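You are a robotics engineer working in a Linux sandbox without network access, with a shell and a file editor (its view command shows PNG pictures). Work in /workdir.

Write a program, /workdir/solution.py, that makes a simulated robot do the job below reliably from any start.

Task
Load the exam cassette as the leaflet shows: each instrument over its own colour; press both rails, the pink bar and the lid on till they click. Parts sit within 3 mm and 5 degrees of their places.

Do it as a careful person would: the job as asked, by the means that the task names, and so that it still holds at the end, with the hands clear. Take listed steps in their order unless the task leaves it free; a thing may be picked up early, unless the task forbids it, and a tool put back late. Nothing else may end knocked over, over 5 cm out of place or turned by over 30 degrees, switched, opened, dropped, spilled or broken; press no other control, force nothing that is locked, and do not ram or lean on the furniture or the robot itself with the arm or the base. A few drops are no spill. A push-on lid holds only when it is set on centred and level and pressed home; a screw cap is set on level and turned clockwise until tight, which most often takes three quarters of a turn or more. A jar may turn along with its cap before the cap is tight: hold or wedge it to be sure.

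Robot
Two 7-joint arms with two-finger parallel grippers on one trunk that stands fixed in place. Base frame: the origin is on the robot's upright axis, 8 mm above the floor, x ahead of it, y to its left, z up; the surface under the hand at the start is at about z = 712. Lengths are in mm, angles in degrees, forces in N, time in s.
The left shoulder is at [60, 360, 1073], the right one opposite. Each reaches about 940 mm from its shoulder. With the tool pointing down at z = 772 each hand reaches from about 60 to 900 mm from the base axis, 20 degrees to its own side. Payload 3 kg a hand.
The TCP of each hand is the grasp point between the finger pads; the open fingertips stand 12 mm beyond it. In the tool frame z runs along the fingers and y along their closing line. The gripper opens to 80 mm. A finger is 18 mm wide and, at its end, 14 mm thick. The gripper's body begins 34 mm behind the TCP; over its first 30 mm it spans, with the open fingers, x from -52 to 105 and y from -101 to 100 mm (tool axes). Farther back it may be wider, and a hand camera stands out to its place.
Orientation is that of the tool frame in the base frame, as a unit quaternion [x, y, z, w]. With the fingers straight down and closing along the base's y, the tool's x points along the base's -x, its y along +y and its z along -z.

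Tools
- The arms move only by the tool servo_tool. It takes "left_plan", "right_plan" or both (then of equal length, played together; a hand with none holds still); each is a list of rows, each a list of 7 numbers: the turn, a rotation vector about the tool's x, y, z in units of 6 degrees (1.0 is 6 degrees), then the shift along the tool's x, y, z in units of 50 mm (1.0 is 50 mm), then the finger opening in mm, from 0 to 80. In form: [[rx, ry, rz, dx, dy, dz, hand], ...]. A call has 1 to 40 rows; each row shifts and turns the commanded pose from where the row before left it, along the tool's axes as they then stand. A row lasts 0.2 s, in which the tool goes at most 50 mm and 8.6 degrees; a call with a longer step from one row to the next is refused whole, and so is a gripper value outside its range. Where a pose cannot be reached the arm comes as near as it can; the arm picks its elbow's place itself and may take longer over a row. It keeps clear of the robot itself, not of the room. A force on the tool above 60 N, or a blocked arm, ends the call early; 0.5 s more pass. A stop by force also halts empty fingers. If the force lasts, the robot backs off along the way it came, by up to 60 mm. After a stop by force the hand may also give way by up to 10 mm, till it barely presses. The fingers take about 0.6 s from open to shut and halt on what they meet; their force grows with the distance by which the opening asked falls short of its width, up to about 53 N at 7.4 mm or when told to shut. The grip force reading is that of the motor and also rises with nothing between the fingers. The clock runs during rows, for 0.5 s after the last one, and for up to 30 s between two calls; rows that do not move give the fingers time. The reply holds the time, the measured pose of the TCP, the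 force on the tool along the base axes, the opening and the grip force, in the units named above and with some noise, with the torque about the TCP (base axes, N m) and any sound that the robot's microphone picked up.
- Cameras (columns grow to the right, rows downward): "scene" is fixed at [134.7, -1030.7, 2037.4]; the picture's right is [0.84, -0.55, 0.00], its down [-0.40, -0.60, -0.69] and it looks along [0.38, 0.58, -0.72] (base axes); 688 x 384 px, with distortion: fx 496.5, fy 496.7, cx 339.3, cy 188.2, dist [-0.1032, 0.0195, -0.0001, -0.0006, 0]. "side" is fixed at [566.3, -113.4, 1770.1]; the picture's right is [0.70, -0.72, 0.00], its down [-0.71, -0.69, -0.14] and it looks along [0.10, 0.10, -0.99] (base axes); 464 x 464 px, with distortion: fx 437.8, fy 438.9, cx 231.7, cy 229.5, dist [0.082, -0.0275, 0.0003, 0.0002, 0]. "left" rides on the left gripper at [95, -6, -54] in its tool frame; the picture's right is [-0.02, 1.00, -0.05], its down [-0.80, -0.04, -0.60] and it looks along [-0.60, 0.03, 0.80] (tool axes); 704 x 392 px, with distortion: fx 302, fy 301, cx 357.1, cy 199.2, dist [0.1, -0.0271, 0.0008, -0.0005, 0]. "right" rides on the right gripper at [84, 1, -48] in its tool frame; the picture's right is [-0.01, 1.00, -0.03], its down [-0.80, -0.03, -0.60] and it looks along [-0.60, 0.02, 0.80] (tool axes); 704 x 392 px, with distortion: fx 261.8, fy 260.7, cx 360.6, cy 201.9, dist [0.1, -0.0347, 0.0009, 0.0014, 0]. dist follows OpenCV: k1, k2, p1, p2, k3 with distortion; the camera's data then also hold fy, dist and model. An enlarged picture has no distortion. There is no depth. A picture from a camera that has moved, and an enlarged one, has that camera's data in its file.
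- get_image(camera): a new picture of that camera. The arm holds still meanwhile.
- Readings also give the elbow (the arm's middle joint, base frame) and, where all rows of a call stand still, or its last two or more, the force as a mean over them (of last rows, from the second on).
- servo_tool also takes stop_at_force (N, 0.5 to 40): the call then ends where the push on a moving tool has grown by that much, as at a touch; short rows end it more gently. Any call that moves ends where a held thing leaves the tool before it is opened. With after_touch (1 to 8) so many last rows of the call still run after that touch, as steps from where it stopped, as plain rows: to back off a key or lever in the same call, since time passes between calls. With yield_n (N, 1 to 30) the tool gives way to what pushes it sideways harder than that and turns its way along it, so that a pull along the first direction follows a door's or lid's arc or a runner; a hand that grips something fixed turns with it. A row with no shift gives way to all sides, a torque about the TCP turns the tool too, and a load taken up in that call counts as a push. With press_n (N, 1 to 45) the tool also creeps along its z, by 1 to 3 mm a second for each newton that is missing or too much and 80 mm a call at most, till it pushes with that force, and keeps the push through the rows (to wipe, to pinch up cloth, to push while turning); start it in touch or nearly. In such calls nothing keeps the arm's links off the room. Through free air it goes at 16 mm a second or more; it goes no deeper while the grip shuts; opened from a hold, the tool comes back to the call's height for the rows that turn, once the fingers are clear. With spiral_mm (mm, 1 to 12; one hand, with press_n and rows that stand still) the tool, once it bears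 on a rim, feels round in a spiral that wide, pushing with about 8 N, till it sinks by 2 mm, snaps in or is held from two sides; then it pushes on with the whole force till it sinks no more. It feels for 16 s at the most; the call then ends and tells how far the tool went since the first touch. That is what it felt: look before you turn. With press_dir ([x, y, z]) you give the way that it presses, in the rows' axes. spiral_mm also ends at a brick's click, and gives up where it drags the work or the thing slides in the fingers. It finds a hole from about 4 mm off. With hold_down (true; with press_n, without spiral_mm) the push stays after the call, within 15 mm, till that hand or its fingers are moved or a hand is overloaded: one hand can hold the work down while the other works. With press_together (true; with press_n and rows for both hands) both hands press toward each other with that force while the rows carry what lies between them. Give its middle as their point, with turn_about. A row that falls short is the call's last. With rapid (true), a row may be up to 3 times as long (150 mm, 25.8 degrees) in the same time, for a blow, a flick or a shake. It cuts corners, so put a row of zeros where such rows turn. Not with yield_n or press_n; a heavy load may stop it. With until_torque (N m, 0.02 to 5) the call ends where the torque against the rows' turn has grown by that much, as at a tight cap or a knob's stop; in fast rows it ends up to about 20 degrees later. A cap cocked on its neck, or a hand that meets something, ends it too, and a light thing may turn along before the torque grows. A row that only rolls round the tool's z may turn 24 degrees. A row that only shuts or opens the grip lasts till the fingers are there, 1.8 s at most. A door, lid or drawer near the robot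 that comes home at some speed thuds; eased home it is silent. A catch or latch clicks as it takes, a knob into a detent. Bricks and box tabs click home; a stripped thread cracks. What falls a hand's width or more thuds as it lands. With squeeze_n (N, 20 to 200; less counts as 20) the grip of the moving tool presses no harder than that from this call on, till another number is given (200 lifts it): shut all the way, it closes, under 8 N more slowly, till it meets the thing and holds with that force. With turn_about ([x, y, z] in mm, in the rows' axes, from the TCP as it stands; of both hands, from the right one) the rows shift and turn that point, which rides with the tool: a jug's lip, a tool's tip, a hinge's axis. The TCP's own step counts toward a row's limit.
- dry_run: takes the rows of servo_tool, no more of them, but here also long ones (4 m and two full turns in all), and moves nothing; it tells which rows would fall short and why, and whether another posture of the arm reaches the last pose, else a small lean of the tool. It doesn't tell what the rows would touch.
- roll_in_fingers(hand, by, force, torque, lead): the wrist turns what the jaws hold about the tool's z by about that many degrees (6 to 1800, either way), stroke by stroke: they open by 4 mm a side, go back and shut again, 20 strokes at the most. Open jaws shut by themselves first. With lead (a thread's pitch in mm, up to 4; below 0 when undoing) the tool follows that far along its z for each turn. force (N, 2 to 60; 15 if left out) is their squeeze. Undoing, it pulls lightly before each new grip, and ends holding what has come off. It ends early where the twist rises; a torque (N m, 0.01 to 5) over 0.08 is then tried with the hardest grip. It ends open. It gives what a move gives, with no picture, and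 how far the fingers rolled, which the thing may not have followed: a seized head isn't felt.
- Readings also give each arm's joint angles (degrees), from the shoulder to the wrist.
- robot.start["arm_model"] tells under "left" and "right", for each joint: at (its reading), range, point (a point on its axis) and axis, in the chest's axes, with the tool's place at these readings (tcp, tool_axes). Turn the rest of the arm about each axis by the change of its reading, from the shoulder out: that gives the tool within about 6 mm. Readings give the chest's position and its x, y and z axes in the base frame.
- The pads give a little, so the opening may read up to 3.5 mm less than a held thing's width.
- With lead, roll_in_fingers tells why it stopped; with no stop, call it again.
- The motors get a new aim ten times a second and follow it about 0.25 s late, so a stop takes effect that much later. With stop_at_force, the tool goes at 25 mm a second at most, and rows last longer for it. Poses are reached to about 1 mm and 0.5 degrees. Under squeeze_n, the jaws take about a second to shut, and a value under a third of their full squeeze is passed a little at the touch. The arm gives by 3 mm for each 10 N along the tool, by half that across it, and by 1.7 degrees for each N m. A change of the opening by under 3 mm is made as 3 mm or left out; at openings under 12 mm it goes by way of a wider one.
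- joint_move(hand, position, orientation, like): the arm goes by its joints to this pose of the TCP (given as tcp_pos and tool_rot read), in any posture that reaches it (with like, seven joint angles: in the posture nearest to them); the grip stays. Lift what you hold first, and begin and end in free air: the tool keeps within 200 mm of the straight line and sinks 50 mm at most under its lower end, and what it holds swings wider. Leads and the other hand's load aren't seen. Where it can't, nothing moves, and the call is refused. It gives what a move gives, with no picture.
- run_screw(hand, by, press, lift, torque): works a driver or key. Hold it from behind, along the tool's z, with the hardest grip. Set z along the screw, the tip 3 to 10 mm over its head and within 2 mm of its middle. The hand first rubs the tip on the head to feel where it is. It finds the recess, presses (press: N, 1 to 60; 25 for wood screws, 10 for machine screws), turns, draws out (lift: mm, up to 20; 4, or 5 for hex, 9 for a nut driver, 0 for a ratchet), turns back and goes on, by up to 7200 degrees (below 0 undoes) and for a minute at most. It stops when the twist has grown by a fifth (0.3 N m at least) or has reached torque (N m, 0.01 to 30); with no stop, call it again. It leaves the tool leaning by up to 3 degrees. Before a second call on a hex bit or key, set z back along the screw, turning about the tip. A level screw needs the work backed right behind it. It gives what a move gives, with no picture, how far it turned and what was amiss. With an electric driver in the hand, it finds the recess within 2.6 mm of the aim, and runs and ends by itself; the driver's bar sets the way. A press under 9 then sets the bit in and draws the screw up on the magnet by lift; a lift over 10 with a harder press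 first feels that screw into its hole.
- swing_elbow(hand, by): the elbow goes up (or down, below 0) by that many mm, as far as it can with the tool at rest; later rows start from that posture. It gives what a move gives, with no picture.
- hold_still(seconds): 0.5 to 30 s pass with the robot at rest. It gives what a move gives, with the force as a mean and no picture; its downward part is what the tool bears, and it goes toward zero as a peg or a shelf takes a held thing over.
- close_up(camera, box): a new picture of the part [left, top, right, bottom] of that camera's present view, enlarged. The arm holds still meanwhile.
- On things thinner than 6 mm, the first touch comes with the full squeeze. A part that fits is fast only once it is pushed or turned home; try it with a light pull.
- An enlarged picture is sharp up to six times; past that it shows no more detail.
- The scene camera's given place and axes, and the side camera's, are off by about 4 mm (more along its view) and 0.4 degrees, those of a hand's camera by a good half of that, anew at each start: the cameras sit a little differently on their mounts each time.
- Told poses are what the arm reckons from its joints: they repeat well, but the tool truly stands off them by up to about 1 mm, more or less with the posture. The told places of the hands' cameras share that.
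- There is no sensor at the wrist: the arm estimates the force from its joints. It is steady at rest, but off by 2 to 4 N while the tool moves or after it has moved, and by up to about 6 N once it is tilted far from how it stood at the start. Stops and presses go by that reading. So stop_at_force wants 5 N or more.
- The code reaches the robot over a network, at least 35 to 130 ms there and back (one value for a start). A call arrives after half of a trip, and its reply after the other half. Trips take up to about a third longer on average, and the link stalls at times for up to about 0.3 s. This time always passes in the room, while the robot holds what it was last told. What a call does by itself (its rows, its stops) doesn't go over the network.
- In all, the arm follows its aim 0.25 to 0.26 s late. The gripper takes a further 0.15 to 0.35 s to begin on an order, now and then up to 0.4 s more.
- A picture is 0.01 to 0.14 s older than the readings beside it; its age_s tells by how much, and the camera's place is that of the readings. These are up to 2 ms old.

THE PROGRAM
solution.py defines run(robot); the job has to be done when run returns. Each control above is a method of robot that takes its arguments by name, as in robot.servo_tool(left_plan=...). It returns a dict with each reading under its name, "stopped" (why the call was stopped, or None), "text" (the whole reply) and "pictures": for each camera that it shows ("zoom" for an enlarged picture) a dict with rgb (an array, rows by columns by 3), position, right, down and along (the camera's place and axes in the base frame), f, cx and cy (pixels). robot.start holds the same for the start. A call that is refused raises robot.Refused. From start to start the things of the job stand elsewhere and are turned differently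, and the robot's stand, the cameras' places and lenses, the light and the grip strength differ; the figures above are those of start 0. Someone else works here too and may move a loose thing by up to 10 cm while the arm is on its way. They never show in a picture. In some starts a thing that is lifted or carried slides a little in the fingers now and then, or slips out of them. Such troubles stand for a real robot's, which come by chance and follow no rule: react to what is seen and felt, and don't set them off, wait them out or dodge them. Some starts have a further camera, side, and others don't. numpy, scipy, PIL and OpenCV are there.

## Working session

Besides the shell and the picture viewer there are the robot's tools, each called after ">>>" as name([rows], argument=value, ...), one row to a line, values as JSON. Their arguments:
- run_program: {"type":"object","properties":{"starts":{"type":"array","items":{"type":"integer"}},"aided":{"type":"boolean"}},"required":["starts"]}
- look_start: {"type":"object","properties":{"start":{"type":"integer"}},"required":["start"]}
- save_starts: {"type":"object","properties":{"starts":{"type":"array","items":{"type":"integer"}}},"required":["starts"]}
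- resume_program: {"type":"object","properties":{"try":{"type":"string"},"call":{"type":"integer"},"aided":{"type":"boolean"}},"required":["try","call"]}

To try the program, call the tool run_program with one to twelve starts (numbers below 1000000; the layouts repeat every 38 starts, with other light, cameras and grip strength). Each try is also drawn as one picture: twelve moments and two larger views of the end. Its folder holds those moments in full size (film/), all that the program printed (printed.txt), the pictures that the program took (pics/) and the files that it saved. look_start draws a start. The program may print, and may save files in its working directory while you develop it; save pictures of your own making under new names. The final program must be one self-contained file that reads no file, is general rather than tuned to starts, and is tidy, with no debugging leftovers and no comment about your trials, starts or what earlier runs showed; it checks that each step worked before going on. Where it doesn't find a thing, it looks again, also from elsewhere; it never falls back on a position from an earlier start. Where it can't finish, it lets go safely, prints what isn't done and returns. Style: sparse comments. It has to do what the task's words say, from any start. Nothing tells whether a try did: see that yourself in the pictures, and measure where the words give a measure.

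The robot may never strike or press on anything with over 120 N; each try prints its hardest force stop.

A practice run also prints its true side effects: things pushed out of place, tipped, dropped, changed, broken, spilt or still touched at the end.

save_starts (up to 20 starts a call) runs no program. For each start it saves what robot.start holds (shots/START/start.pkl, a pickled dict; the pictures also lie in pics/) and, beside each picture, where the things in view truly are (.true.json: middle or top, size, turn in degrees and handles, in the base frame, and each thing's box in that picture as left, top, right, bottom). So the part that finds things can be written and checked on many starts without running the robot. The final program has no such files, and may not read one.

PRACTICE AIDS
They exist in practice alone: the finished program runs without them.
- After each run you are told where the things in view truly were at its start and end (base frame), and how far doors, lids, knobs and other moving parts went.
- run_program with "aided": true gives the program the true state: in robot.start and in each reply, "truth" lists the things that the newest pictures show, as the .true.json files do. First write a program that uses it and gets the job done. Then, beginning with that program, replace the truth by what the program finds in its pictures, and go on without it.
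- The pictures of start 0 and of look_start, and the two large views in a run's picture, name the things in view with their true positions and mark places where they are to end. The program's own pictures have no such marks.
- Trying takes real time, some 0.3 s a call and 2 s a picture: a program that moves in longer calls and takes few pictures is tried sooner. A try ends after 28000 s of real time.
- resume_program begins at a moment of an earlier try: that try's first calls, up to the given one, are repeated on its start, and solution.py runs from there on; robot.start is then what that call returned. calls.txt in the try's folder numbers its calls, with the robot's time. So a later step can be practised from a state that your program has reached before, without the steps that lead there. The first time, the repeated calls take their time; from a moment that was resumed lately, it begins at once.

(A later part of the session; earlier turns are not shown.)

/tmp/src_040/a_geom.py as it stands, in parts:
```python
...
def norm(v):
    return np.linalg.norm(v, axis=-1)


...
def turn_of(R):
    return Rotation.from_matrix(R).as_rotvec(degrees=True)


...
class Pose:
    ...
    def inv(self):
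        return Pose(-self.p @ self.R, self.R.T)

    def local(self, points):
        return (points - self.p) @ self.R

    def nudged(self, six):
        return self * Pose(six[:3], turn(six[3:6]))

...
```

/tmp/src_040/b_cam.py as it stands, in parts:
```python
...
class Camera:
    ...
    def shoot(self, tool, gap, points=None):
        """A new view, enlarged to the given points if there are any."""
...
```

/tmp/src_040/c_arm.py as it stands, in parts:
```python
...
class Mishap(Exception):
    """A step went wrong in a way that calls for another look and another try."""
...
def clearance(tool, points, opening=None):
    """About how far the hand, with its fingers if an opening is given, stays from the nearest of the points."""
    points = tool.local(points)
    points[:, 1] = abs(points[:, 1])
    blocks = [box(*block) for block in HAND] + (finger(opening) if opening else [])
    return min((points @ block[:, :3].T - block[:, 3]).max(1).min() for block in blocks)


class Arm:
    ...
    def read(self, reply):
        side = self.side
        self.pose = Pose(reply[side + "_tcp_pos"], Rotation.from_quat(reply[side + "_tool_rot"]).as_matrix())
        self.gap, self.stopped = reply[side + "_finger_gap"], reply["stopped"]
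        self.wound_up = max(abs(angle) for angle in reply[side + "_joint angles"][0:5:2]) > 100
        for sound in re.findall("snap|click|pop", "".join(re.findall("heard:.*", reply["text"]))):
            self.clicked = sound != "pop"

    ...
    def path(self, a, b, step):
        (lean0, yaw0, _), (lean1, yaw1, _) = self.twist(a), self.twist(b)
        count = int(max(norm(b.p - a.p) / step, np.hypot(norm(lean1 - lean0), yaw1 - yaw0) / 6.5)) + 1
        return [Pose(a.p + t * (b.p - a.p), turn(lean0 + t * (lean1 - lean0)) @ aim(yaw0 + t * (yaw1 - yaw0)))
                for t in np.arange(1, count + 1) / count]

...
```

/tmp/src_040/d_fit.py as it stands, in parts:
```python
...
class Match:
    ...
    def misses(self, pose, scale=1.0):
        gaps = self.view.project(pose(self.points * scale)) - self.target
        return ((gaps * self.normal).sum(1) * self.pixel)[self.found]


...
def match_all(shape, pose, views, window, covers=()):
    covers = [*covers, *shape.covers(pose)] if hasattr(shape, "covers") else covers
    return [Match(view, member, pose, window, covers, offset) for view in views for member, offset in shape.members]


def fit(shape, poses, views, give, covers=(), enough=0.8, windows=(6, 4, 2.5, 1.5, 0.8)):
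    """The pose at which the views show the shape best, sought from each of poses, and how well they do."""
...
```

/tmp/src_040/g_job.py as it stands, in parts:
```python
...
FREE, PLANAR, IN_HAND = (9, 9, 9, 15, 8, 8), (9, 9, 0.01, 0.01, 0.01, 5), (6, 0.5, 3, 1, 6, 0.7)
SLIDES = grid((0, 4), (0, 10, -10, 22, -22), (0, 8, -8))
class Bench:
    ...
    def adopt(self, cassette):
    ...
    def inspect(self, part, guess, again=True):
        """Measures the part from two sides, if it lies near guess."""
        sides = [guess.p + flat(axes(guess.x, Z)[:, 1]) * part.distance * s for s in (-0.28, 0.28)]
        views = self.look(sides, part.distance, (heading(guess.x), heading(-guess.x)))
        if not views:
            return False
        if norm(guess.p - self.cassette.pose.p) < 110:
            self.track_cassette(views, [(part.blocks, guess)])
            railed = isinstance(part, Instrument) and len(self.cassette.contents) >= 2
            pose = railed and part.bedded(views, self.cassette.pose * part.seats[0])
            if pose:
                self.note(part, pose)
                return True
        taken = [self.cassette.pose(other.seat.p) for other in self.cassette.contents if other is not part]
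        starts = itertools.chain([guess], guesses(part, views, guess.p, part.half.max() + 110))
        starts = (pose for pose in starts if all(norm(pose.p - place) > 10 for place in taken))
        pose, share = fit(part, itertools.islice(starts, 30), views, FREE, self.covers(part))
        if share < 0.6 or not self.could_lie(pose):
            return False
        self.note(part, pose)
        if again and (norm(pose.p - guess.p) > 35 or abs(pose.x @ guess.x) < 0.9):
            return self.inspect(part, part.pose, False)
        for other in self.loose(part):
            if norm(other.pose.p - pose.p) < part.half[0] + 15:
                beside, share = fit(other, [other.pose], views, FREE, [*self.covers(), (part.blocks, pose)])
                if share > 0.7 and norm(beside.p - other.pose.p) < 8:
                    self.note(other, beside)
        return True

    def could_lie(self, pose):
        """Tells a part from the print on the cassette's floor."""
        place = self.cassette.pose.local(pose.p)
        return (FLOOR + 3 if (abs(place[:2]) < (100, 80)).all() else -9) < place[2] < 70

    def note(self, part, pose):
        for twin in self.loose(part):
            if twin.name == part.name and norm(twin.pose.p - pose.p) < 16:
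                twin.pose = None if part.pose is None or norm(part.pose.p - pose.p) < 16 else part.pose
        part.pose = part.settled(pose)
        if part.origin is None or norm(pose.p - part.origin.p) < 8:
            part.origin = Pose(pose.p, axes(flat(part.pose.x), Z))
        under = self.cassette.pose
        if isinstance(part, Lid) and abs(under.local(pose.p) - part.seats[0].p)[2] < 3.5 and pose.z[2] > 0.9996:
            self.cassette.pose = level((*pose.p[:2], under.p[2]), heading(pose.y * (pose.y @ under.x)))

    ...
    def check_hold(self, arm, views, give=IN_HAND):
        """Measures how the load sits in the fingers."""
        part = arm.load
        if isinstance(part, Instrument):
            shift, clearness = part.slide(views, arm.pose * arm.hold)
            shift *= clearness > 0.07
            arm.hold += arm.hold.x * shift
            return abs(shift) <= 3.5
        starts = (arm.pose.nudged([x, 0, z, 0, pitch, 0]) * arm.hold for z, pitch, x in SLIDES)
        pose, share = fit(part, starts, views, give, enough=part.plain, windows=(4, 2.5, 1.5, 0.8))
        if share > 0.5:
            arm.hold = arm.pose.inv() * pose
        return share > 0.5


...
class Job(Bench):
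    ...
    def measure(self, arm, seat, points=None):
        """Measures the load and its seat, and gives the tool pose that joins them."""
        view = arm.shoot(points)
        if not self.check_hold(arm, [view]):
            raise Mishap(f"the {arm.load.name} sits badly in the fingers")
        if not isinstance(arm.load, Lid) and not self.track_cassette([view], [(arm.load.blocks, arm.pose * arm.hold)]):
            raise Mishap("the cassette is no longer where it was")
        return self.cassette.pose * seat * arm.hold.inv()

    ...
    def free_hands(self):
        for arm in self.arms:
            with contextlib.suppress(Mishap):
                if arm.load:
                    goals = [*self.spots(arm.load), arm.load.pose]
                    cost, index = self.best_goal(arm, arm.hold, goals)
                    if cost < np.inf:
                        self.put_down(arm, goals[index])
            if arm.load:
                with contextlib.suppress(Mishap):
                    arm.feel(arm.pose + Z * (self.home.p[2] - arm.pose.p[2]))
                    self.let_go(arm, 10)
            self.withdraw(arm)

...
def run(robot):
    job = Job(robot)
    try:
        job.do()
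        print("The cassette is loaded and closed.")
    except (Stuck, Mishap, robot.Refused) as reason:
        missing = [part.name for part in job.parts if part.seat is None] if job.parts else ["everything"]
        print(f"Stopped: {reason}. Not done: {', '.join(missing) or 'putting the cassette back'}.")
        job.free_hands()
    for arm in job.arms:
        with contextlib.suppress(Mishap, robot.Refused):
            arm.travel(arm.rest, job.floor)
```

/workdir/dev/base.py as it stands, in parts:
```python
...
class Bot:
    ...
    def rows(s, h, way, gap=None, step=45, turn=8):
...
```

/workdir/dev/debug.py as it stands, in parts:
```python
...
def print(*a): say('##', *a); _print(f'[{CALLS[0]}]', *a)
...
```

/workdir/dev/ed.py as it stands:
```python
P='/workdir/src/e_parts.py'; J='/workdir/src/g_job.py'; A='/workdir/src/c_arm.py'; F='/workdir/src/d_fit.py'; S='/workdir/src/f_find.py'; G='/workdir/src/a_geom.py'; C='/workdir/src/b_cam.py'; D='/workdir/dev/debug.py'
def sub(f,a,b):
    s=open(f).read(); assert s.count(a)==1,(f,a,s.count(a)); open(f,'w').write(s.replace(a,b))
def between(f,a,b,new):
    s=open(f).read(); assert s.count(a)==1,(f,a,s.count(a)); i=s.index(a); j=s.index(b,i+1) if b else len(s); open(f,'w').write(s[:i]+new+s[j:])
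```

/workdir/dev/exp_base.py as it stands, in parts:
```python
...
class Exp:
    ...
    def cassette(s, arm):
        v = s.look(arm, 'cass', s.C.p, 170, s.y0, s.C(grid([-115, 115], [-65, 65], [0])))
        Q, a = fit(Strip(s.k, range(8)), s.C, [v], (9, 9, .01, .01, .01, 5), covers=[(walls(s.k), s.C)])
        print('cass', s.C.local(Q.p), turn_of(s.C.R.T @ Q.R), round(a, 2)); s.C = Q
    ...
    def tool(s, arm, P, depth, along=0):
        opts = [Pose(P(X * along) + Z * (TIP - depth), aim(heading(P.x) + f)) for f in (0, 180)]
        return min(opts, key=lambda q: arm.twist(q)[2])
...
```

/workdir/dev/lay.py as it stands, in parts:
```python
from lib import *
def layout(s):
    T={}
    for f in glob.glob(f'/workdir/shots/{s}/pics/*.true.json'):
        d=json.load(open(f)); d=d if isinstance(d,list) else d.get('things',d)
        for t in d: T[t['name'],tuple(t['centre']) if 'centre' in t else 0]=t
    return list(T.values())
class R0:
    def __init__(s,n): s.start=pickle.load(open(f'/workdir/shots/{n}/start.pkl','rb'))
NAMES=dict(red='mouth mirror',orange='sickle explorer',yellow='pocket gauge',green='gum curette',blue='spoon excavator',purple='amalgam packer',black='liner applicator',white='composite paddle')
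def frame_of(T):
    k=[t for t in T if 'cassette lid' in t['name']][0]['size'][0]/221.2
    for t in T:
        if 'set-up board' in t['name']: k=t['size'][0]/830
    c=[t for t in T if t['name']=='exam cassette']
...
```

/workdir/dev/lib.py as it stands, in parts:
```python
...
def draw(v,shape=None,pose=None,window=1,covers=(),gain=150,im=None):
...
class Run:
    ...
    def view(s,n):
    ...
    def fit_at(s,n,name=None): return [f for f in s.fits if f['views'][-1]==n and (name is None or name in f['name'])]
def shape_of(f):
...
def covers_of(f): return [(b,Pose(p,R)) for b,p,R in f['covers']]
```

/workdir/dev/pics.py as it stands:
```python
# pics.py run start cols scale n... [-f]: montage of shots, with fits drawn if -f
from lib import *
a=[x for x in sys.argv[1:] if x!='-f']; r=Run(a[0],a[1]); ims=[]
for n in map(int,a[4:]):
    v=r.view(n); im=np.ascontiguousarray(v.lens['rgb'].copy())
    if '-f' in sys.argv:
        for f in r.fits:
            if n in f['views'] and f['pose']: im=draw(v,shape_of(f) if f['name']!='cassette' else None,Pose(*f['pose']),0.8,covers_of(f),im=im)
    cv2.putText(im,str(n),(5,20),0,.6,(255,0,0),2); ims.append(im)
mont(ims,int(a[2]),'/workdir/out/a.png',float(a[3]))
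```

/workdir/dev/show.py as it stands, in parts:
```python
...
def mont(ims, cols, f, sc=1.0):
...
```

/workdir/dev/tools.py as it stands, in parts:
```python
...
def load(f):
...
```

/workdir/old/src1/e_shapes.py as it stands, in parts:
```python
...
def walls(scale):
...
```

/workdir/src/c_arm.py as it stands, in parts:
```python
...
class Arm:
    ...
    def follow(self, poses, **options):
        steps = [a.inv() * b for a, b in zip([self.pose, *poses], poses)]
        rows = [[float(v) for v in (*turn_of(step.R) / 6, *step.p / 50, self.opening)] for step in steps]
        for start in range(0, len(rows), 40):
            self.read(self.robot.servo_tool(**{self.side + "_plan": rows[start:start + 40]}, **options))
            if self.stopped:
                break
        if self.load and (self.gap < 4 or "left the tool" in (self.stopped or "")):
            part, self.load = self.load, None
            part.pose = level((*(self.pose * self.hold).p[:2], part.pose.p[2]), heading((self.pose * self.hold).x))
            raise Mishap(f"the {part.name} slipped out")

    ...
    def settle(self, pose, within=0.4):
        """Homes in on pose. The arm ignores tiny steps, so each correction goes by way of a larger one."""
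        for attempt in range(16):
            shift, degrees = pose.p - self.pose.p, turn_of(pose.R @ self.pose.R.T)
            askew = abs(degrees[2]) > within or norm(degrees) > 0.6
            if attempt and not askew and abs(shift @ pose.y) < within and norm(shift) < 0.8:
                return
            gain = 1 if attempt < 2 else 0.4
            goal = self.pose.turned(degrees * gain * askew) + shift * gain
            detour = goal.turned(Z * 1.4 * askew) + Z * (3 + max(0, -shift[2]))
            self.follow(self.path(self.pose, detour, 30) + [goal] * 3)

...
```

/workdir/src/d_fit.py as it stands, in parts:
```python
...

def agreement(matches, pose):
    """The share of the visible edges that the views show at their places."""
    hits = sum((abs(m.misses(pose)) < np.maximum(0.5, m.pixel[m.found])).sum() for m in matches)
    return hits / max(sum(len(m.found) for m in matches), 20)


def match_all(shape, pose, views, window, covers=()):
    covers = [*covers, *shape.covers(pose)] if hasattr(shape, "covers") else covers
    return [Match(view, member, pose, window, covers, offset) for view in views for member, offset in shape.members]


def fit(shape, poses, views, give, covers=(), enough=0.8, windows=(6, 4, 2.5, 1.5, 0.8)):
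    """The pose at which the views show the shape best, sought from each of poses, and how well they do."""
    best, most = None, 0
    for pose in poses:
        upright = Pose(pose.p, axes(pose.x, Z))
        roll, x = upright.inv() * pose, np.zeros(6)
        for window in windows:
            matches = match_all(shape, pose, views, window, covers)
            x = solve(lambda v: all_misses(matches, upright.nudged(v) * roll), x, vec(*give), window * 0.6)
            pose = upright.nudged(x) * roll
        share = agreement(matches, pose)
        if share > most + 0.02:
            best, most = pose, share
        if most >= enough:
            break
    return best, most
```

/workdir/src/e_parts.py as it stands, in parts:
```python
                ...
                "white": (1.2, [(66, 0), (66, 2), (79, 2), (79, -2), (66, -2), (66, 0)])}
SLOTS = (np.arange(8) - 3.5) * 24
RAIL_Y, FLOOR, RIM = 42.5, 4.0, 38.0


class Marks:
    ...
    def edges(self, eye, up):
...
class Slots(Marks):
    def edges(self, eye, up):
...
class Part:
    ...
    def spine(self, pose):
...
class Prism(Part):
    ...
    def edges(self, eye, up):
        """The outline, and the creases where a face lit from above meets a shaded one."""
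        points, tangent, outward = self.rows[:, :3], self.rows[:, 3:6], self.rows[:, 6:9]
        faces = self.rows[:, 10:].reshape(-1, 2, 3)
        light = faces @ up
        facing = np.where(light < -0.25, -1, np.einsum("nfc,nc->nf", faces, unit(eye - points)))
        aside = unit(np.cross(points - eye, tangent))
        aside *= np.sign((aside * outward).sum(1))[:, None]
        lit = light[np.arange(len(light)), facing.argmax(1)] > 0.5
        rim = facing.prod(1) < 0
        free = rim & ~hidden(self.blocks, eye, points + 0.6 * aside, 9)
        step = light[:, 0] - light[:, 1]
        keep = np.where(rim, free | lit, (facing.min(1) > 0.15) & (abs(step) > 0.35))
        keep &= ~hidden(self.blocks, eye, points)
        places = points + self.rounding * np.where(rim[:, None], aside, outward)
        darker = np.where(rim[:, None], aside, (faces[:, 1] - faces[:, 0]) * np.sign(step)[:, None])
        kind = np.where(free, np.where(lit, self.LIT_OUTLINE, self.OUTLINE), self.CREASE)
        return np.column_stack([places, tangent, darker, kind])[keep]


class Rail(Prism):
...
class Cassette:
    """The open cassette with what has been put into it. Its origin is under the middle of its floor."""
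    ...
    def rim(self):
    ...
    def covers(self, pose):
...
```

```bash
cd /workdir/dev; export OMP_NUM_THREADS=1; cat > hold3.py <<'E'
import pickle,numpy as np
np.set_printoptions(suppress=True,linewidth=200,precision=2)
D=sum([pickle.load(open(f'/tmp/hold_{k}.pkl','rb')) for k in 'ab'],[])
f=lambda r:f'{r[0]:.2f} {r[1]:.0f}/{r[2]:.0f} x{r[3]:.0f}/{r[4]:.0f} [{r[5]:.1f} {r[7]:.1f} {r[9]:.1f}]'
for name in ('rail','pink bar','lid'):
  for side in ('left','right'):
    R=np.array([d[-1][0] for d in D if d[3]==name and d[4]==side])
    if len(R): print(name,side,len(R),'share',np.percentile(R[:,0],[0,5,20,50,90]),'hits',np.percentile(R[:,1],[0,5,20,50,90]),'vis',np.percentile(R[:,2],[0,5,20,50,90]))
for run,st,n,name,side,t,R in D:
    far=(abs(R[:,5]-R[0,5])>1.5)|(abs(R[:,7]-R[0,7])>2)|(abs(R[:,9]-R[0,9])>2)
    if far.any():
        b=R[far][R[far][:,0].argmax()]
        if b[0]>R[0,0]-0.0: print(run,st,n,name,side[0],f(R[0]),'|',f(b))
E
python3 hold3.py | head -70
```

```text
rail left 50 share [0.4  0.52 0.69 0.83 0.86] hits [28.  33.9 38.8 52.  74. ] vis [32.  46.  51.8 66.  96.6]
rail right 104 share [0.04 0.7  0.8  0.83 0.89] hits [ 7.  22.3 35.6 67.  87.7] vis [ 22.   29.   42.4  80.5 110. ]
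pink bar left 64 share [0.48 0.86 0.95 0.98 1.  ] hits [23. 44. 45. 49. 61.] vis [46.  46.  48.  50.5 61. ]
pink bar right 49 share [0.35 0.86 0.95 1.   1.  ] hits [20.  42.8 46.  50.  65.2] vis [46.  46.  46.6 52.  68.2]
lid right 43 share [0.46 0.69 0.73 0.75 0.83] hits [ 79.   89.1  97.4 104.  123.8] vis [100.  114.4 123.4 143.  165. ]
027 38 154 rail r 0.61 78/117 x40/59 [0.3 0.2 -0.1] | 0.67 84/123 x30/63 [3.8 -1.8 -1.4]
027 38 420 pink bar l 0.88 44/50 x20/20 [-0.6 0.2 1.3] | 1.00 48/48 x20/20 [-5.5 1.0 2.0]
027 38 424 pink bar l 0.86 43/50 x18/20 [-0.0 0.1 1.5] | 1.00 48/48 x20/20 [-5.3 1.0 2.1]
027 38 428 pink bar l 0.84 44/51 x19/20 [-0.4 -0.0 2.2] | 1.00 48/48 x20/20 [-6.5 6.0 7.3]
027 39 488 pink bar r 0.81 41/53 x17/20 [-1.0 0.1 -1.8] | 0.98 46/47 x20/20 [6.9 5.9 -6.6]
027 39 508 pink bar r 0.35 20/56 x0/20 [0.0 0.2 -1.1] | 0.96 46/48 x20/20 [7.1 6.3 -6.6]
027 51 382 pink bar l 0.98 46/46 x20/20 [0.0 -0.0 0.1] | 1.00 46/46 x20/20 [0.1 -3.3 -2.1]
027 73 53 pink bar l 0.90 44/48 x20/20 [-0.5 -0.2 0.5] | 0.96 49/51 x20/20 [0.6 -10.3 -6.7]
027 73 509 pink bar l 0.98 47/48 x20/20 [0.4 0.0 -0.5] | 1.00 48/48 x20/20 [1.7 -6.1 -5.9]
027 73 514 pink bar l 0.88 44/50 x18/20 [0.3 0.1 1.5] | 1.00 48/48 x20/20 [-6.7 1.0 2.3]
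027 73 518 pink bar l 0.88 45/50 x19/20 [-1.4 0.1 0.0] | 1.00 48/48 x20/20 [-6.4 0.2 0.3]
027 73 522 pink bar l 0.88 44/50 x19/20 [-0.3 -0.1 1.6] | 1.00 48/48 x20/20 [-5.6 0.5 2.0]
027 73 527 pink bar l 0.48 23/50 x0/20 [-0.1 -0.2 2.4] | 1.00 48/48 x20/20 [-7.3 0.6 2.8]
027 73 545 pink bar l 0.94 45/48 x18/20 [0.6 0.1 -0.6] | 0.96 46/48 x18/20 [0.8 -3.3 -2.8]
033 139 95 rail r 0.82 54/66 x17/26 [0.3 -0.1 0.0] | 0.83 69/82 x21/30 [-21.2 -0.0 0.1]
033 140 391 pink bar l 0.97 61/61 x20/20 [1.1 0.3 0.4] | 1.00 59/59 x20/20 [0.7 1.4 2.4]
040 166 89 rail r 0.59 51/85 x29/45 [-0.7 1.2 0.1] | 0.81 36/48 x16/26 [5.0 -0.4 27.6]
040 166 108 rail r 0.76 38/49 x18/27 [0.2 -0.8 -1.0] | 1.00 4/8 x0/0 [-7.4 -10.0 22.1]
040 166 113 rail r 0.70 20/30 x0/0 [0.0 0.4 0.8] | 0.94 29/31 x3/3 [7.5 -1.5 9.1]
040 166 120 rail r 0.04 7/29 x0/0 [0.1 -0.2 -0.6] | 0.91 42/45 x0/0 [1.4 -3.2 7.9]
040 166 125 rail r 0.74 16/22 x0/0 [0.0 0.3 -0.6] | 0.98 40/42 x0/0 [7.5 1.9 9.1]
040 166 168 rail l 0.40 39/96 x7/52 [-0.0 -1.2 0.3] | 0.72 66/88 x22/37 [1.0 1.3 9.2]
040 168 502 lid r 0.46 79/169 x22/69 [-0.0 -1.3 3.0] | 0.85 143/170 x43/70 [-0.4 -5.1 -0.4]
025 46 384 pink bar l 0.95 53/56 x20/20 [0.0 -0.5 -2.1] | 0.96 53/55 x20/20 [-0.3 -2.8 -3.0]
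025 51 78 rail r 0.84 27/32 x12/17 [-0.2 0.1 0.3] | 0.91 29/32 x14/17 [1.3 0.1 0.2]
025 51 522 pink bar l 0.91 46/48 x19/20 [1.8 0.2 -0.6] | 0.96 46/48 x19/20 [1.9 -3.2 -2.9]
025 53 54 pink bar l 0.96 45/46 x20/20 [-0.4 -0.1 0.2] | 1.00 46/46 x20/20 [-0.6 6.0 5.9]
025 53 418 pink bar l 0.98 45/46 x20/20 [0.4 -0.1 -0.3] | 0.98 46/47 x20/20 [1.5 -5.9 -5.7]
025 57 383 pink bar l 0.50 25/50 x0/22 [-0.3 -0.8 3.8] | 0.98 47/48 x19/20 [-5.8 -1.5 3.1]
025 61 92 rail l 0.56 35/63 x12/39 [-1.3 -0.1 -0.1] | 0.89 51/57 x24/30 [-0.7 -5.2 -4.0]
025 70 383 pink bar l 0.96 46/48 x18/20 [0.2 0.0 -0.3] | 0.98 46/48 x19/20 [-0.4 6.0 5.5]
028 66 108 rail l 0.80 58/74 x28/42 [0.3 -0.1 0.2] | 0.83 20/24 x20/24 [-4.4 -0.8 -24.4]
028 79 115 rail l 0.53 56/105 x12/52 [0.4 -0.0 1.4] | 0.85 78/92 x34/48 [0.0 5.2 6.2]
028 79 123 rail l 0.59 56/93 x18/46 [2.0 -0.4 0.3] | 0.92 76/83 x34/41 [-0.3 4.9 6.3]
028 79 403 pink bar r 0.88 42/48 x17/20 [-2.2 -0.1 0.6] | 0.88 44/50 x17/20 [-2.3 -2.9 2.6]
028 81 383 pink bar l 0.98 47/48 x20/20 [0.4 0.1 -0.4] | 1.00 47/48 x20/20 [0.5 -3.2 -2.7]
028 82 362 pink bar l 0.96 50/52 x20/20 [-0.7 0.1 1.0] | 0.98 50/52 x20/20 [-1.3 2.2 4.3]
028 82 373 pink bar l 0.98 47/50 x20/20 [-0.3 0.1 0.9] | 1.00 50/50 x20/20 [-0.4 5.6 6.4]
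030 132 387 pink bar r 0.93 52/56 x20/20 [-0.6 -0.3 -0.1] | 0.93 53/57 x20/20 [-0.5 -3.1 1.5]
030 138 359 pink bar l 0.94 47/50 x19/20 [0.5 -0.2 -0.2] | 0.96 49/51 x19/20 [0.6 -3.3 -2.3]
```

```bash
cd /workdir/dev; export OMP_NUM_THREADS=1; cat > t3.py <<'E'
from lib import *
ims=[]
for run,st,n in (('040',166,89),('027',38,154)):
    r=Run(run,st); f=r.fit_at(n,'rail')[0]; v=r.view(n); part=shape_of(f); P0=Pose(*f['starts'][0])
    for w in ((4,2.5,1.5,0.8),(4,4,2.5,2.5,1.5,1.5,0.8,0.8),(1.5,0.8,0.8)):
        pose,share=fit(part,[P0],[v],f['give'],windows=w); d=P0.inv()*pose; print(n,w,round(share,2),d.p.round(1),turn_of(d.R).round(1))
        if len(w)==4: ims.append(draw(v,part,pose,0.8,gain=230)[:,170:420])
    hold=v.tool.inv()*P0
    for z,pitch,x in SLIDES:
        pose,share=fit(part,[v.tool.nudged([x,0,z,0,pitch,0])*hold],[v],f['give'],windows=(4,2.5,1.5,0.8))
        if share>.55: d=P0.inv()*pose; print('   ',z,pitch,x,round(share,2),d.p.round(1),turn_of(d.R).round(1))
    ims.append(draw(v,part,P0,0.8,gain=230)[:,170:420])
mont(ims,4,'/workdir/out/a.png',1.7)
E
python3 t3.py
```

```text
89 (4, 2.5, 1.5, 0.8) 0.59 [-0.7  0.   1.2] [ 0.1  0.1 -0.1]
89 (4, 4, 2.5, 2.5, 1.5, 1.5, 0.8, 0.8) 0.59 [-0.5 -0.   1. ] [ 0.1 -0.  -0.1]
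89 (1.5, 0.8, 0.8) 0.59 [-0.5 -0.   1. ] [ 0.1 -0.  -0.1]
    0.0 0.0 0.0 0.59 [-0.7  0.   1.2] [ 0.1  0.1 -0.1]
    0.0 0.0 -8.0 0.57 [ 2.7  0.2 -0.8] [ 0.2 -1.7 -0.4]
    0.0 10.0 0.0 0.56 [-3.1  0.4 -0.7] [ 0.1  7.8 -0.5]
    0.0 -10.0 0.0 0.58 [ 0.  -0.1  0.7] [ 0.  -0.6  0. ]
    0.0 -10.0 -8.0 0.6 [ 0.8 -0.2  0.2] [ 0.  -1.3  0.1]
    0.0 22.0 -8.0 0.81 [ 5.   0.3 -0.4] [ 0.  27.6 -0.6]
154 (4, 2.5, 1.5, 0.8) 0.61 [0.3 0.  0.2] [-0.2 -0.1 -0.3]
154 (4, 4, 2.5, 2.5, 1.5, 1.5, 0.8, 0.8) 0.81 [ 0.6 -0.1  0. ] [-0.5 -0.3 -0.1]
154 (1.5, 0.8, 0.8) 0.82 [ 0.6 -0.1  0. ] [-0.5 -0.3 -0.1]
    0.0 0.0 0.0 0.61 [0.3 0.  0.2] [-0.2 -0.1 -0.3]
    4.0 0.0 -8.0 0.67 [ 3.8 -0.4 -1.8] [-0.3 -1.4  0. ]
```

View /workdir/out/a.png

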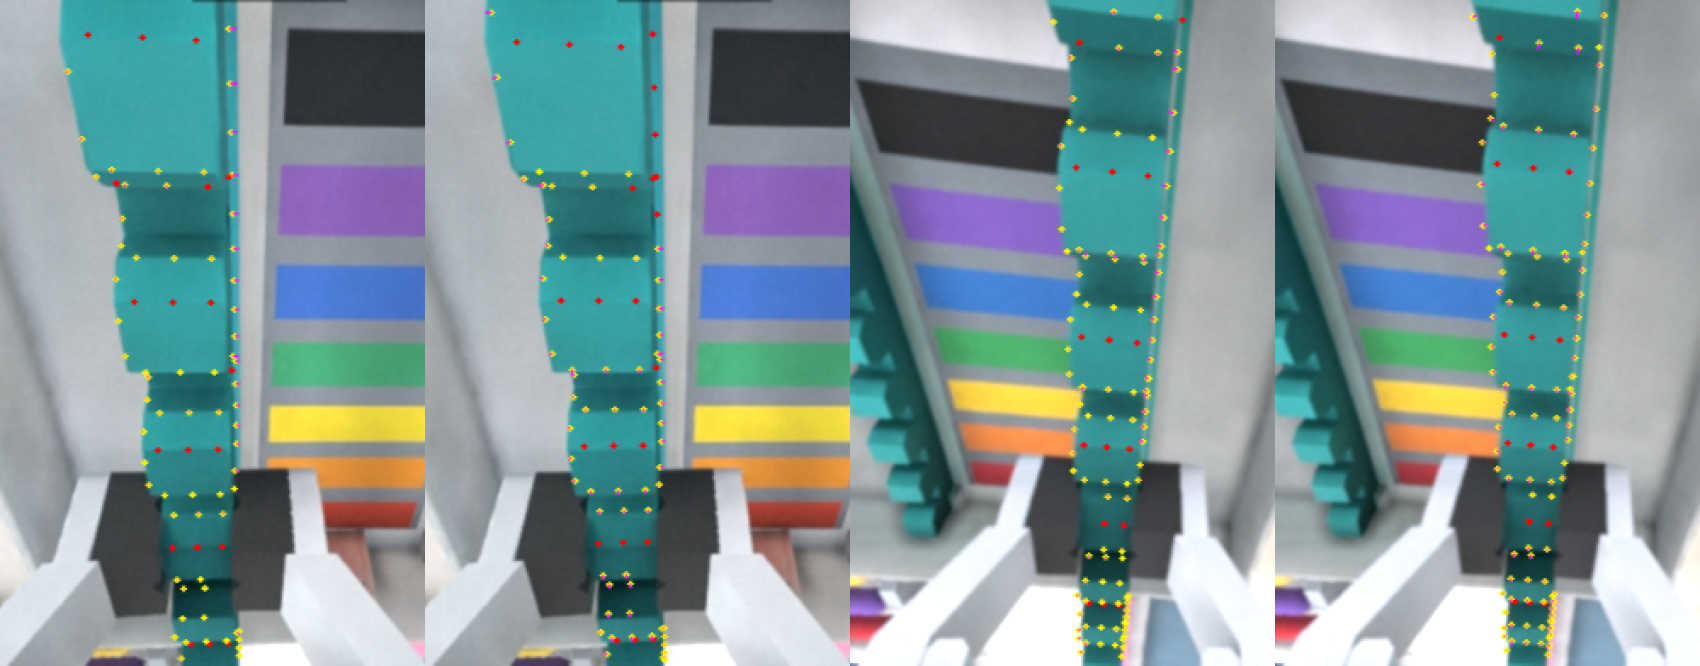

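```bash
cd /workdir/dev; export OMP_NUM_THREADS=1; cat refit.py; cat > refit2.py <<'E'
from lib import *
out={}
for d in sorted(sum([glob.glob(f'/workdir/runs/{p}_start*') for p in sys.argv[1].split(',')],[])):
    run,st=d.split('/')[-1].split('_start'); r=Run(run,st)
    for i,f in enumerate(r.fits):
        if f['name'] not in('rail','pink bar','lid') or not f['pose'] or f['share']<.55 or (st=='166' and f['views'][0]>88): continue
        V=[r.view(n) for n in f['views']]; P=Pose(*f['pose']); P0=Pose(*f['starts'][0])
        if norm(P0.p-P.p)>2.5 or norm(turn_of(P0.R.T@P.R))>2: P0=P
        kw=dict(f['kw']); kw.pop('fewest',0)
        pose,share=fit(shape_of(f),[P0],V,f['give'],covers_of(f),**kw)
        out[run,st,i,f['who'],f['name']]=(share,(pose or P).p,(pose or P).R)
    r.cache.clear()
pickle.dump(out,open(f'/tmp/refit_{sys.argv[2]}.pkl','wb'))
E
python3 refit2.py 040,028,030 old & sleep 8; python3 - <<'E'
from ed import *
sub(P,'abs(step) > 0.35','abs(step) > 0.5')
E
python3 refit2.py 040,028,030 new; wait
cat > cmp2.py <<'E'
from lib import *
a,b=[pickle.load(open(f'/tmp/refit_{k}.pkl','rb')) for k in sys.argv[1:3]]
np.set_printoptions(precision=2)
for g in sorted({k[3:] for k in a}):
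    K=[k for k in a if k[3:]==g]; d=np.array([[*abs((b[k][1]-a[k][1])@a[k][2]),*abs(turn_of(a[k][2].T@b[k][2]))] for k in K])
    print(g,len(K),*[np.percentile([x[k][0] for k in K],[0,5,50]) for x in (a,b)],np.percentile(d,90,0),d.max(0))
E
python3 cmp2.py old new
```

```text
# refit.py name who runs...
from lib import *
from multiprocessing import Pool
name,who=sys.argv[1:3]
def one(d):
    run,st=d.split('/')[-1].split('_start'); r=Run(run,st); out=[]
    for f in r.fits:
        if 'give' not in f or not re.search(name,f['name']) or not re.search(who,f['who']) or not f['starts'] or any(n not in r.files for n in f['views']): continue
        V=[r.view(n) for n in f['views']]; S=[Pose(*x) for x in f['starts']]
        if f['who']=='check_hold': T=V[0].tool; S=[T.nudged([x,0,z,0,p,0])*T.inv()*S[0] for z,p,x in SLIDES]
        p,sh=fit(shape_of(f),S,V,f['give'],covers_of(f),**f['kw'])
        d=norm(p.p-f['pose'][0]) if p and f['pose'] else -1
        out.append((f['name'][:5],f['who'],f['share'],sh,d,f'{run}:{st}:{f["views"][-1]}',S[0].local(p.p).round(1) if p else 0))
        r.cache.clear()
    return out
if __name__=='__main__':
    R=sum(Pool(2).map(one,sorted(d for x in sys.argv[3:] for d in glob.glob(f'/workdir/runs/{x}_start*'))),[])
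    for key in sorted({x[:2] for x in R}):
        a=np.array([x[2:5] for x in R if x[:2]==key and x[2]>.45]).reshape(-1,3)
        if len(a): print(key,len(a),'old',np.percentile(a[:,0],[0,10,50]).round(2),'new',np.percentile(a[:,1],[0,10,50]).round(2),'moved',np.percentile(a[:,2],[50,90]).round(2))
    for x in R:
        if "-a" in sys.argv or max(x[2:4])>.45 and (x[4]>2 or x[3]<x[2]-.12 or x[3]<.62): print(x[0],x[1],x[5],f'{x[2]:.2f}->{x[3]:.2f} d={x[4]:.1f}',x[6])
('check_hold', 'lid') 28 [0.66 0.69 0.76] [0.66 0.69 0.76] [0. 0. 0. 0. 0. 0.] [0. 0. 0. 0. 0. 0.]
('check_hold', 'pink bar') 60 [0.88 0.94 0.99] [0.88 0.94 0.99] [0. 0. 0. 0. 0. 0.] [0. 0. 0. 0. 0. 0.]
('check_hold', 'rail') 95 [0.65 0.73 0.83] [0.67 0.74 0.91] [0.06 0.01 0.08 0.04 0.11 0.01] [0.69 0.08 0.48 0.35 0.3  0.08]
('inspect', 'lid') 111 [0.84 0.9  0.92] [0.84 0.9  0.92] [0. 0. 0. 0. 0. 0.] [0. 0. 0. 0. 0. 0.]
('inspect', 'pink bar') 107 [0.68 0.86 0.96] [0.68 0.86 0.96] [0. 0. 0. 0. 0. 0.] [0. 0. 0. 0. 0. 0.]
('inspect', 'rail') 297 [0.67 0.76 0.85] [0.72 0.78 0.89] [0.09 0.04 0.12 0.27 0.1  0.02] [0.38 0.54 0.39 3.57 0.42 0.21]
('pick', 'lid') 28 [0.7  0.79 0.84] [0.7  0.79 0.84] [0. 0. 0. 0. 0. 0.] [0. 0. 0. 0. 0. 0.]
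('pick', 'pink bar') 55 [0.72 0.88 0.99] [0.72 0.88 0.99] [0. 0. 0. 0. 0. 0.] [0. 0. 0. 0. 0. 0.]
('pick', 'rail') 59 [0.7  0.81 0.9 ] [0.8  0.88 0.95] [0.06 0.   0.   0.   0.   0.  ] [0.11 0.   0.   0.   0.   0.  ]
```

```bash
cd /workdir/dev; export OMP_NUM_THREADS=1; python3 - <<'E'
from ed import *
sub(F,'''def agreement(matches, pose):
    """The share of the visible edges that the views show at their places."""''','''def edge_count(matches):
    return sum(len(match.found) for match in matches)


def agreement(matches, pose, fewest=20):
    """The share of the visible edges that the views show at their places."""''')
sub(F,'return hits / max(sum(len(m.found) for m in matches), 20)','return hits / max(edge_count(matches), fewest)')
sub(F,'windows=(6, 4, 2.5, 1.5, 0.8)):','windows=(6, 4, 2.5, 1.5, 0.8), fewest=20):')
sub(F,'share = agreement(matches, pose)','share = agreement(matches, pose, fewest)')
sub(J,'''        pose, share = fit(part, starts, views, give, enough=part.plain, windows=(4, 2.5, 1.5, 0.8))
''','''        fewest = max(20, 0.8 * edge_count(match_all(part, arm.pose * arm.hold, views, 1)))
        pose, share = fit(part, starts, views, give, enough=part.plain, windows=(4, 2.5, 1.5, 1, 0.8), fewest=fewest)
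''')
sub(J,'''        if share < 0.6 or not self.could_lie(pose):
''','''        if share > 0.45 and isinstance(part, Rail):
            # The teeth fit almost as well a notch farther along.
            starts = [pose + pose.x * 24 * notches * part.scale for notches in (0, 1, -1, 2, -2)]
            starts = [start for start in starts if self.could_lie(part, start)]
            pose, share = fit(part, starts, views, FREE, self.covers(part), enough=1, windows=(1.5, 0.8))
        if share < 0.6 or not self.could_lie(part, pose):
''')
between(J,'    def could_lie(self, pose):','    def note(','''    def could_lie(self, part, pose):
        """Rules out the print on the cassette's floor, and poses that pass through its walls."""
        points = self.cassette.pose.local(part.spine(pose)) / part.scale
        past_wall, height = (abs(points[:, :2]) - (105, 91)).max(1), points[:, 2]
        pierces = past_wall.min() < -4 and past_wall.max() > 4 and height[abs(past_wall).argmin()] < RIM - 4
        return not pierces and (FLOOR + 3 if np.median(past_wall) < -8 else -9) < height.mean() < 70

''')
between(J,'''        view = arm.shoot(points)
''','''        if not isinstance(arm.load, Lid)''','''        view = arm.shoot(points)
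        goal = self.cassette.pose * seat + Z * arm.load.drop
        if not self.check_hold(arm, [view]) or clearance(goal * arm.hold.inv(), self.cassette.rim()) < -2:
            raise Mishap(f"the {arm.load.name} sits badly in the fingers")
''')
sub(A,'''                return
            gain = 1''','''                return
            if attempt > 1 and norm(shift) > 5:
                raise Mishap(f"the {self.side} arm fell short")
            gain = 1''')
sub(A,'self.path(self.pose, detour, 30) + [goal] * 3)','self.path(self.pose, detour, 30) + self.path(detour, goal, 45) + [goal] * 2)')
sub(A,'''            self.read(self.robot.servo_tool(**{self.side + "_plan": rows[start:start + 40]}, **options))
''','''            try:
                self.read(self.robot.servo_tool(**{self.side + "_plan": rows[start:start + 40]}, **options))
            except self.robot.Refused as refusal:
                raise Mishap(refusal) from refusal
''')
sub(J,'''        job.free_hands()
    for arm in job.arms:
        with contextlib.suppress(Mishap, robot.Refused):''','''        with contextlib.suppress(Mishap):
            job.free_hands()
    for arm in job.arms:
        with contextlib.suppress(Mishap):''')
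E
cat > t3.py <<'E'
from lay import *
r=Run('040',166); f=r.fit_at(149,'cassette')[0]
j=Job(R0(166%38)); j.adopt(Cassette(Pose(*f['pose']),f['k'],np.arange(8))); part=Rail(f['k']); j.parts=[part]
for ns in ((147,149),(151,153)):
    j.look=lambda *a:[r.view(n) for n in ns]
    print(j.inspect(part,Pose(*r.fit_at(ns[1],'rail')[0]['starts'][0]),False),j.cassette.pose.local(part.pose.p))
for run,st,n in (('040',166,89),('027',38,154),('028',66,108),('028',79,115),('028',79,123),('025',61,92),('040',168,502),('025',57,383),('027',39,508)):
    r=Run(run,st); f=[f for f in r.fit_at(n) if f['who']=='check_hold'][0]; v=r.view(n); arm=j.arms[0]; arm.pose=v.tool; arm.load=shape_of(f); h=arm.hold=v.tool.inv()*Pose(*f['starts'][0])
    print(st,n,j.check_hold(arm,[v]),(h.inv()*arm.hold).p.round(1),turn_of((h.inv()*arm.hold).R).round(1))
E
python3 t3.py
```

```text
Traceback (most recent call last):
  File "/workdir/dev/t3.py", line 6, in <module>
    print(j.inspect(part,Pose(*r.fit_at(ns[1],'rail')[0]['starts'][0]),False),j.cassette.pose.local(part.pose.p))
                                                                                                    ^^^^^^^^^^^
AttributeError: 'NoneType' object has no attribute 'p'
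```

```bash
cd /workdir/dev; export OMP_NUM_THREADS=1; sed -i 's/,j.cassette.pose.local(part.pose.p))/,part.pose and j.cassette.pose.local(part.pose.p))/' t3.py; sed -i '2i _fit=fit\ndef fit(s,P,V,*a,**k):\n    P=list(P); r=_fit(s,P,V,*a,**k)\n    if len(V)>1 and hasattr(s,"name"): print("  fit",len(P),[j.cassette.pose.local(p.p).round() for p in P[:1]+P[1::12]],r[0] and j.cassette.pose.local(r[0].p).round(1),r[1])\n    return r\nimport lib; lib.fit=fit' t3.py; python3 t3.py;  python3 pics.py 040 166 2 1 147 149 -f
```

```text
  fit 30 [array([14., 46., 25.]), array([-12.,  41.,  10.]), array([111.,  36.,  55.]), array([114.,  52.,  13.])] [115.2  40.9  14.9] 0.7692307692307693
  fit 0 [] None 0
False None
  fit 25 [array([115.,  41.,  15.]), array([112.,  33.,  11.]), array([-12.,  42.,  18.])] [-23.4  41.1  13.7] 0.7907801418439716
  fit 1 [array([-0., 41., 14.])] [-0.8 41.1 13.7] 0.8383838383838383
True [-0.75611001 41.14597143 13.67932662]
166 89 True [-0.1 -0.1  0.8] [ 0.  -0.3  0. ]
38 154 True [ 0.6 -0.1  0. ] [-0.4 -0.4 -0.1]
66 108 True [ 0.3  0.1 -0.1] [-0.1  0.3  0.1]
79 115 True [0.8 0.1 5.6] [-0.1  6.   0. ]
79 123 True [ 0.5 -0.2  3.6] [ 0.1  4.3 -0.1]
61 92 True [-0.7  0.1 -5.2] [-0.1 -4.   0.1]
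168 502 True [-0.3 -0.  -5. ] [ 0.1 -0.4  0. ]
57 383 True [-5.8 -0.  -1.5] [0.  3.1 0.1]
39 508 True [7.1 0.2 6.3] [-0.1 -6.6  0. ]
```

View /workdir/out/a.png

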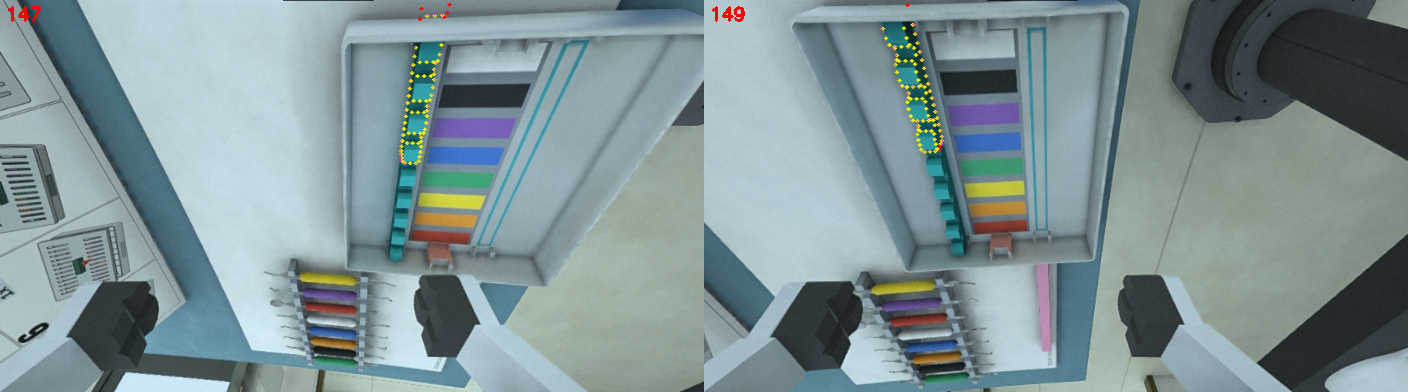

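```bash
cd /workdir/dev; export OMP_NUM_THREADS=1; python3 - <<'E'
from ed import *
between(F,'def agreement(','def match_all','''def hit_count(matches, pose):
    return sum((abs(match.misses(pose)) < np.maximum(0.5, match.pixel[match.found])).sum() for match in matches)


def agreement(matches, pose, fewest=20):
    """The share of the visible edges that the views show at their places."""
    return hit_count(matches, pose) / max(edge_count(matches), fewest)


''')
between(J,'            # The teeth fit almost','        if share < 0.6 or','''            pose, share = fit(part, [self.best_notch(part, pose, views)], views, FREE, self.covers(part), windows=(1.5, 0.8))
''')
sub(J,'''    def could_lie(''','''    def best_notch(self, rail, pose, views):
        """A rail's teeth also fit whole notches off; gives the shifted pose that explains the most edges."""
        shifted = [pose + pose.x * PITCH * rail.scale * notches for notches in range(-6, 7)]
        return max((pose for pose in shifted if self.could_lie(rail, pose)), default=pose,
                   key=lambda pose: hit_count(match_all(rail, pose, views, 1, self.covers(rail)), pose))

    def could_lie(''')
sub(P,'''SLOTS = (np.arange(8) - 3.5) * 24
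RAIL_Y, FLOOR, RIM = 42.5, 4.0, 38.0
''','''PITCH, RAIL_Y, FLOOR, RIM = 24.0, 42.5, 4.0, 38.0
SLOTS = (np.arange(8) - 3.5) * PITCH
''')
E
python3 t3.py | head -6
cat > t4.py <<'E'
from lay import *
import time
n=0; M=[]
for d in sorted(sum([glob.glob(f'/workdir/runs/{p}_start*') for p in sys.argv[1].split(',')],[])):
    run,st=d.split('/')[-1].split('_start'); r=Run(run,st); j=Job(R0(int(st)%38))
    for f in r.fits:
        if f['name']=='cassette' and f['share']>.48: j.cassette=shape_of(f); j.cassette.pose=Pose(*f['pose'])
        if f['who']!='inspect' or f['share']<.6 or 'give' not in f or j.cassette is None: continue
        P=Pose(*f['pose']); part=shape_of(f); n+=1
        if not j.could_lie(part,P): print('cannot lie',run,st,f['name'],f['views'],j.cassette.pose.local(P.p).round())
        if f['name']=='rail':
            V=[r.view(x) for x in f['views']]; t=time.time(); Q=j.best_notch(part,P,V); M.append(time.time()-t)
            if norm(Q.p-P.p)>1: print('notch',run,st,f['views'],P.local(Q.p).round(),round(f['share'],2),len(f['covers']))
        r.cache.clear()
print(n,np.mean(M))
E
python3 t4.py 040,033,025 & python3 t4.py 028,030,027; wait
```

```text
  fit 30 [array([14., 46., 25.]), array([-12.,  41.,  10.]), array([111.,  36.,  55.]), array([114.,  52.,  13.])] [115.2  40.9  14.9] 0.7692307692307693
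  fit 1 [array([ 0., 41., 14.])] [ 0.3 41.  14.4] 0.8731117824773413
True [ 0.29978809 41.02839942 14.41691535]
  fit 25 [array([115.,  41.,  15.]), array([112.,  33.,  11.]), array([-12.,  42.,  18.])] [-23.4  41.1  13.7] 0.7907801418439716
  fit 1 [array([-0., 41., 14.])] [-0.8 41.1 13.7] 0.8383838383838383
True [-0.75611001 41.14597143 13.67932662]
notch 025 51 [260, 262] [22. -0. -0.] 0.67 2
notch 033 139 [81, 83] [-23.   0.   0.] 0.87 1
notch 033 139 [85, 87] [23.  0.  0.] 0.96 2
cannot lie 040 166 rail [147, 149] [115.  41.  15.]
notch 040 166 [147, 149] [115.   0.   0.] 0.76 1
cannot lie 040 166 rail [151, 153] [-23.  41.  14.]
notch 040 166 [151, 153] [-23.  -0.   0.] 0.8 1
740 0.03950825634352658
notch 028 81 [76, 78] [-24.  -0.  -0.] 0.77 1
notch 028 81 [80, 82] [-24.   0.  -0.] 0.73 2
notch 028 82 [120, 122] [136.  -0.   0.] 0.85 2
736 0.043291847904523215
```

```bash
cd /workdir/dev; export OMP_NUM_THREADS=1; cat > t5.py <<'E'
from lib import *
ims=[]
for run,st,n in (('025',51,262),('033',139,83),('033',139,87),('028',81,78),('028',81,82),('028',82,122)):
    r=Run(run,st); v=r.view(n); im=np.ascontiguousarray(v.lens['rgb'].copy())
    for f in r.fit_at(n,'rail'): im=draw(v,shape_of(f),Pose(*f['pose']),0.8,covers_of(f),im=im); print(st,n,len(f['covers']),round(f['share'],2),len(f['starts']),Pose(*f['starts'][0]).local(f['pose'][0]).round())
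    cv2.putText(im,f'{st} {n}',(5,20),0,.6,(255,0,0),2); ims.append(im[:,120:580])
mont(ims,3,'/workdir/out/a.png',1.2)
E
python3 t5.py
```

```text
51 262 2 0.67 30 [ 68.  21. -42.]
139 83 1 0.87 16 [-9. 72. -3.]
139 87 1 0.86 1 [-0. -0.  0.]
139 87 2 0.96 1 [-0.  0. -0.]
81 78 1 0.77 30 [-35.  68.  -3.]
81 82 1 0.89 6 [-24.   0.   0.]
81 82 2 0.73 1 [-0.  0.  0.]
82 122 2 0.85 14 [-169.  -77.    1.]
```

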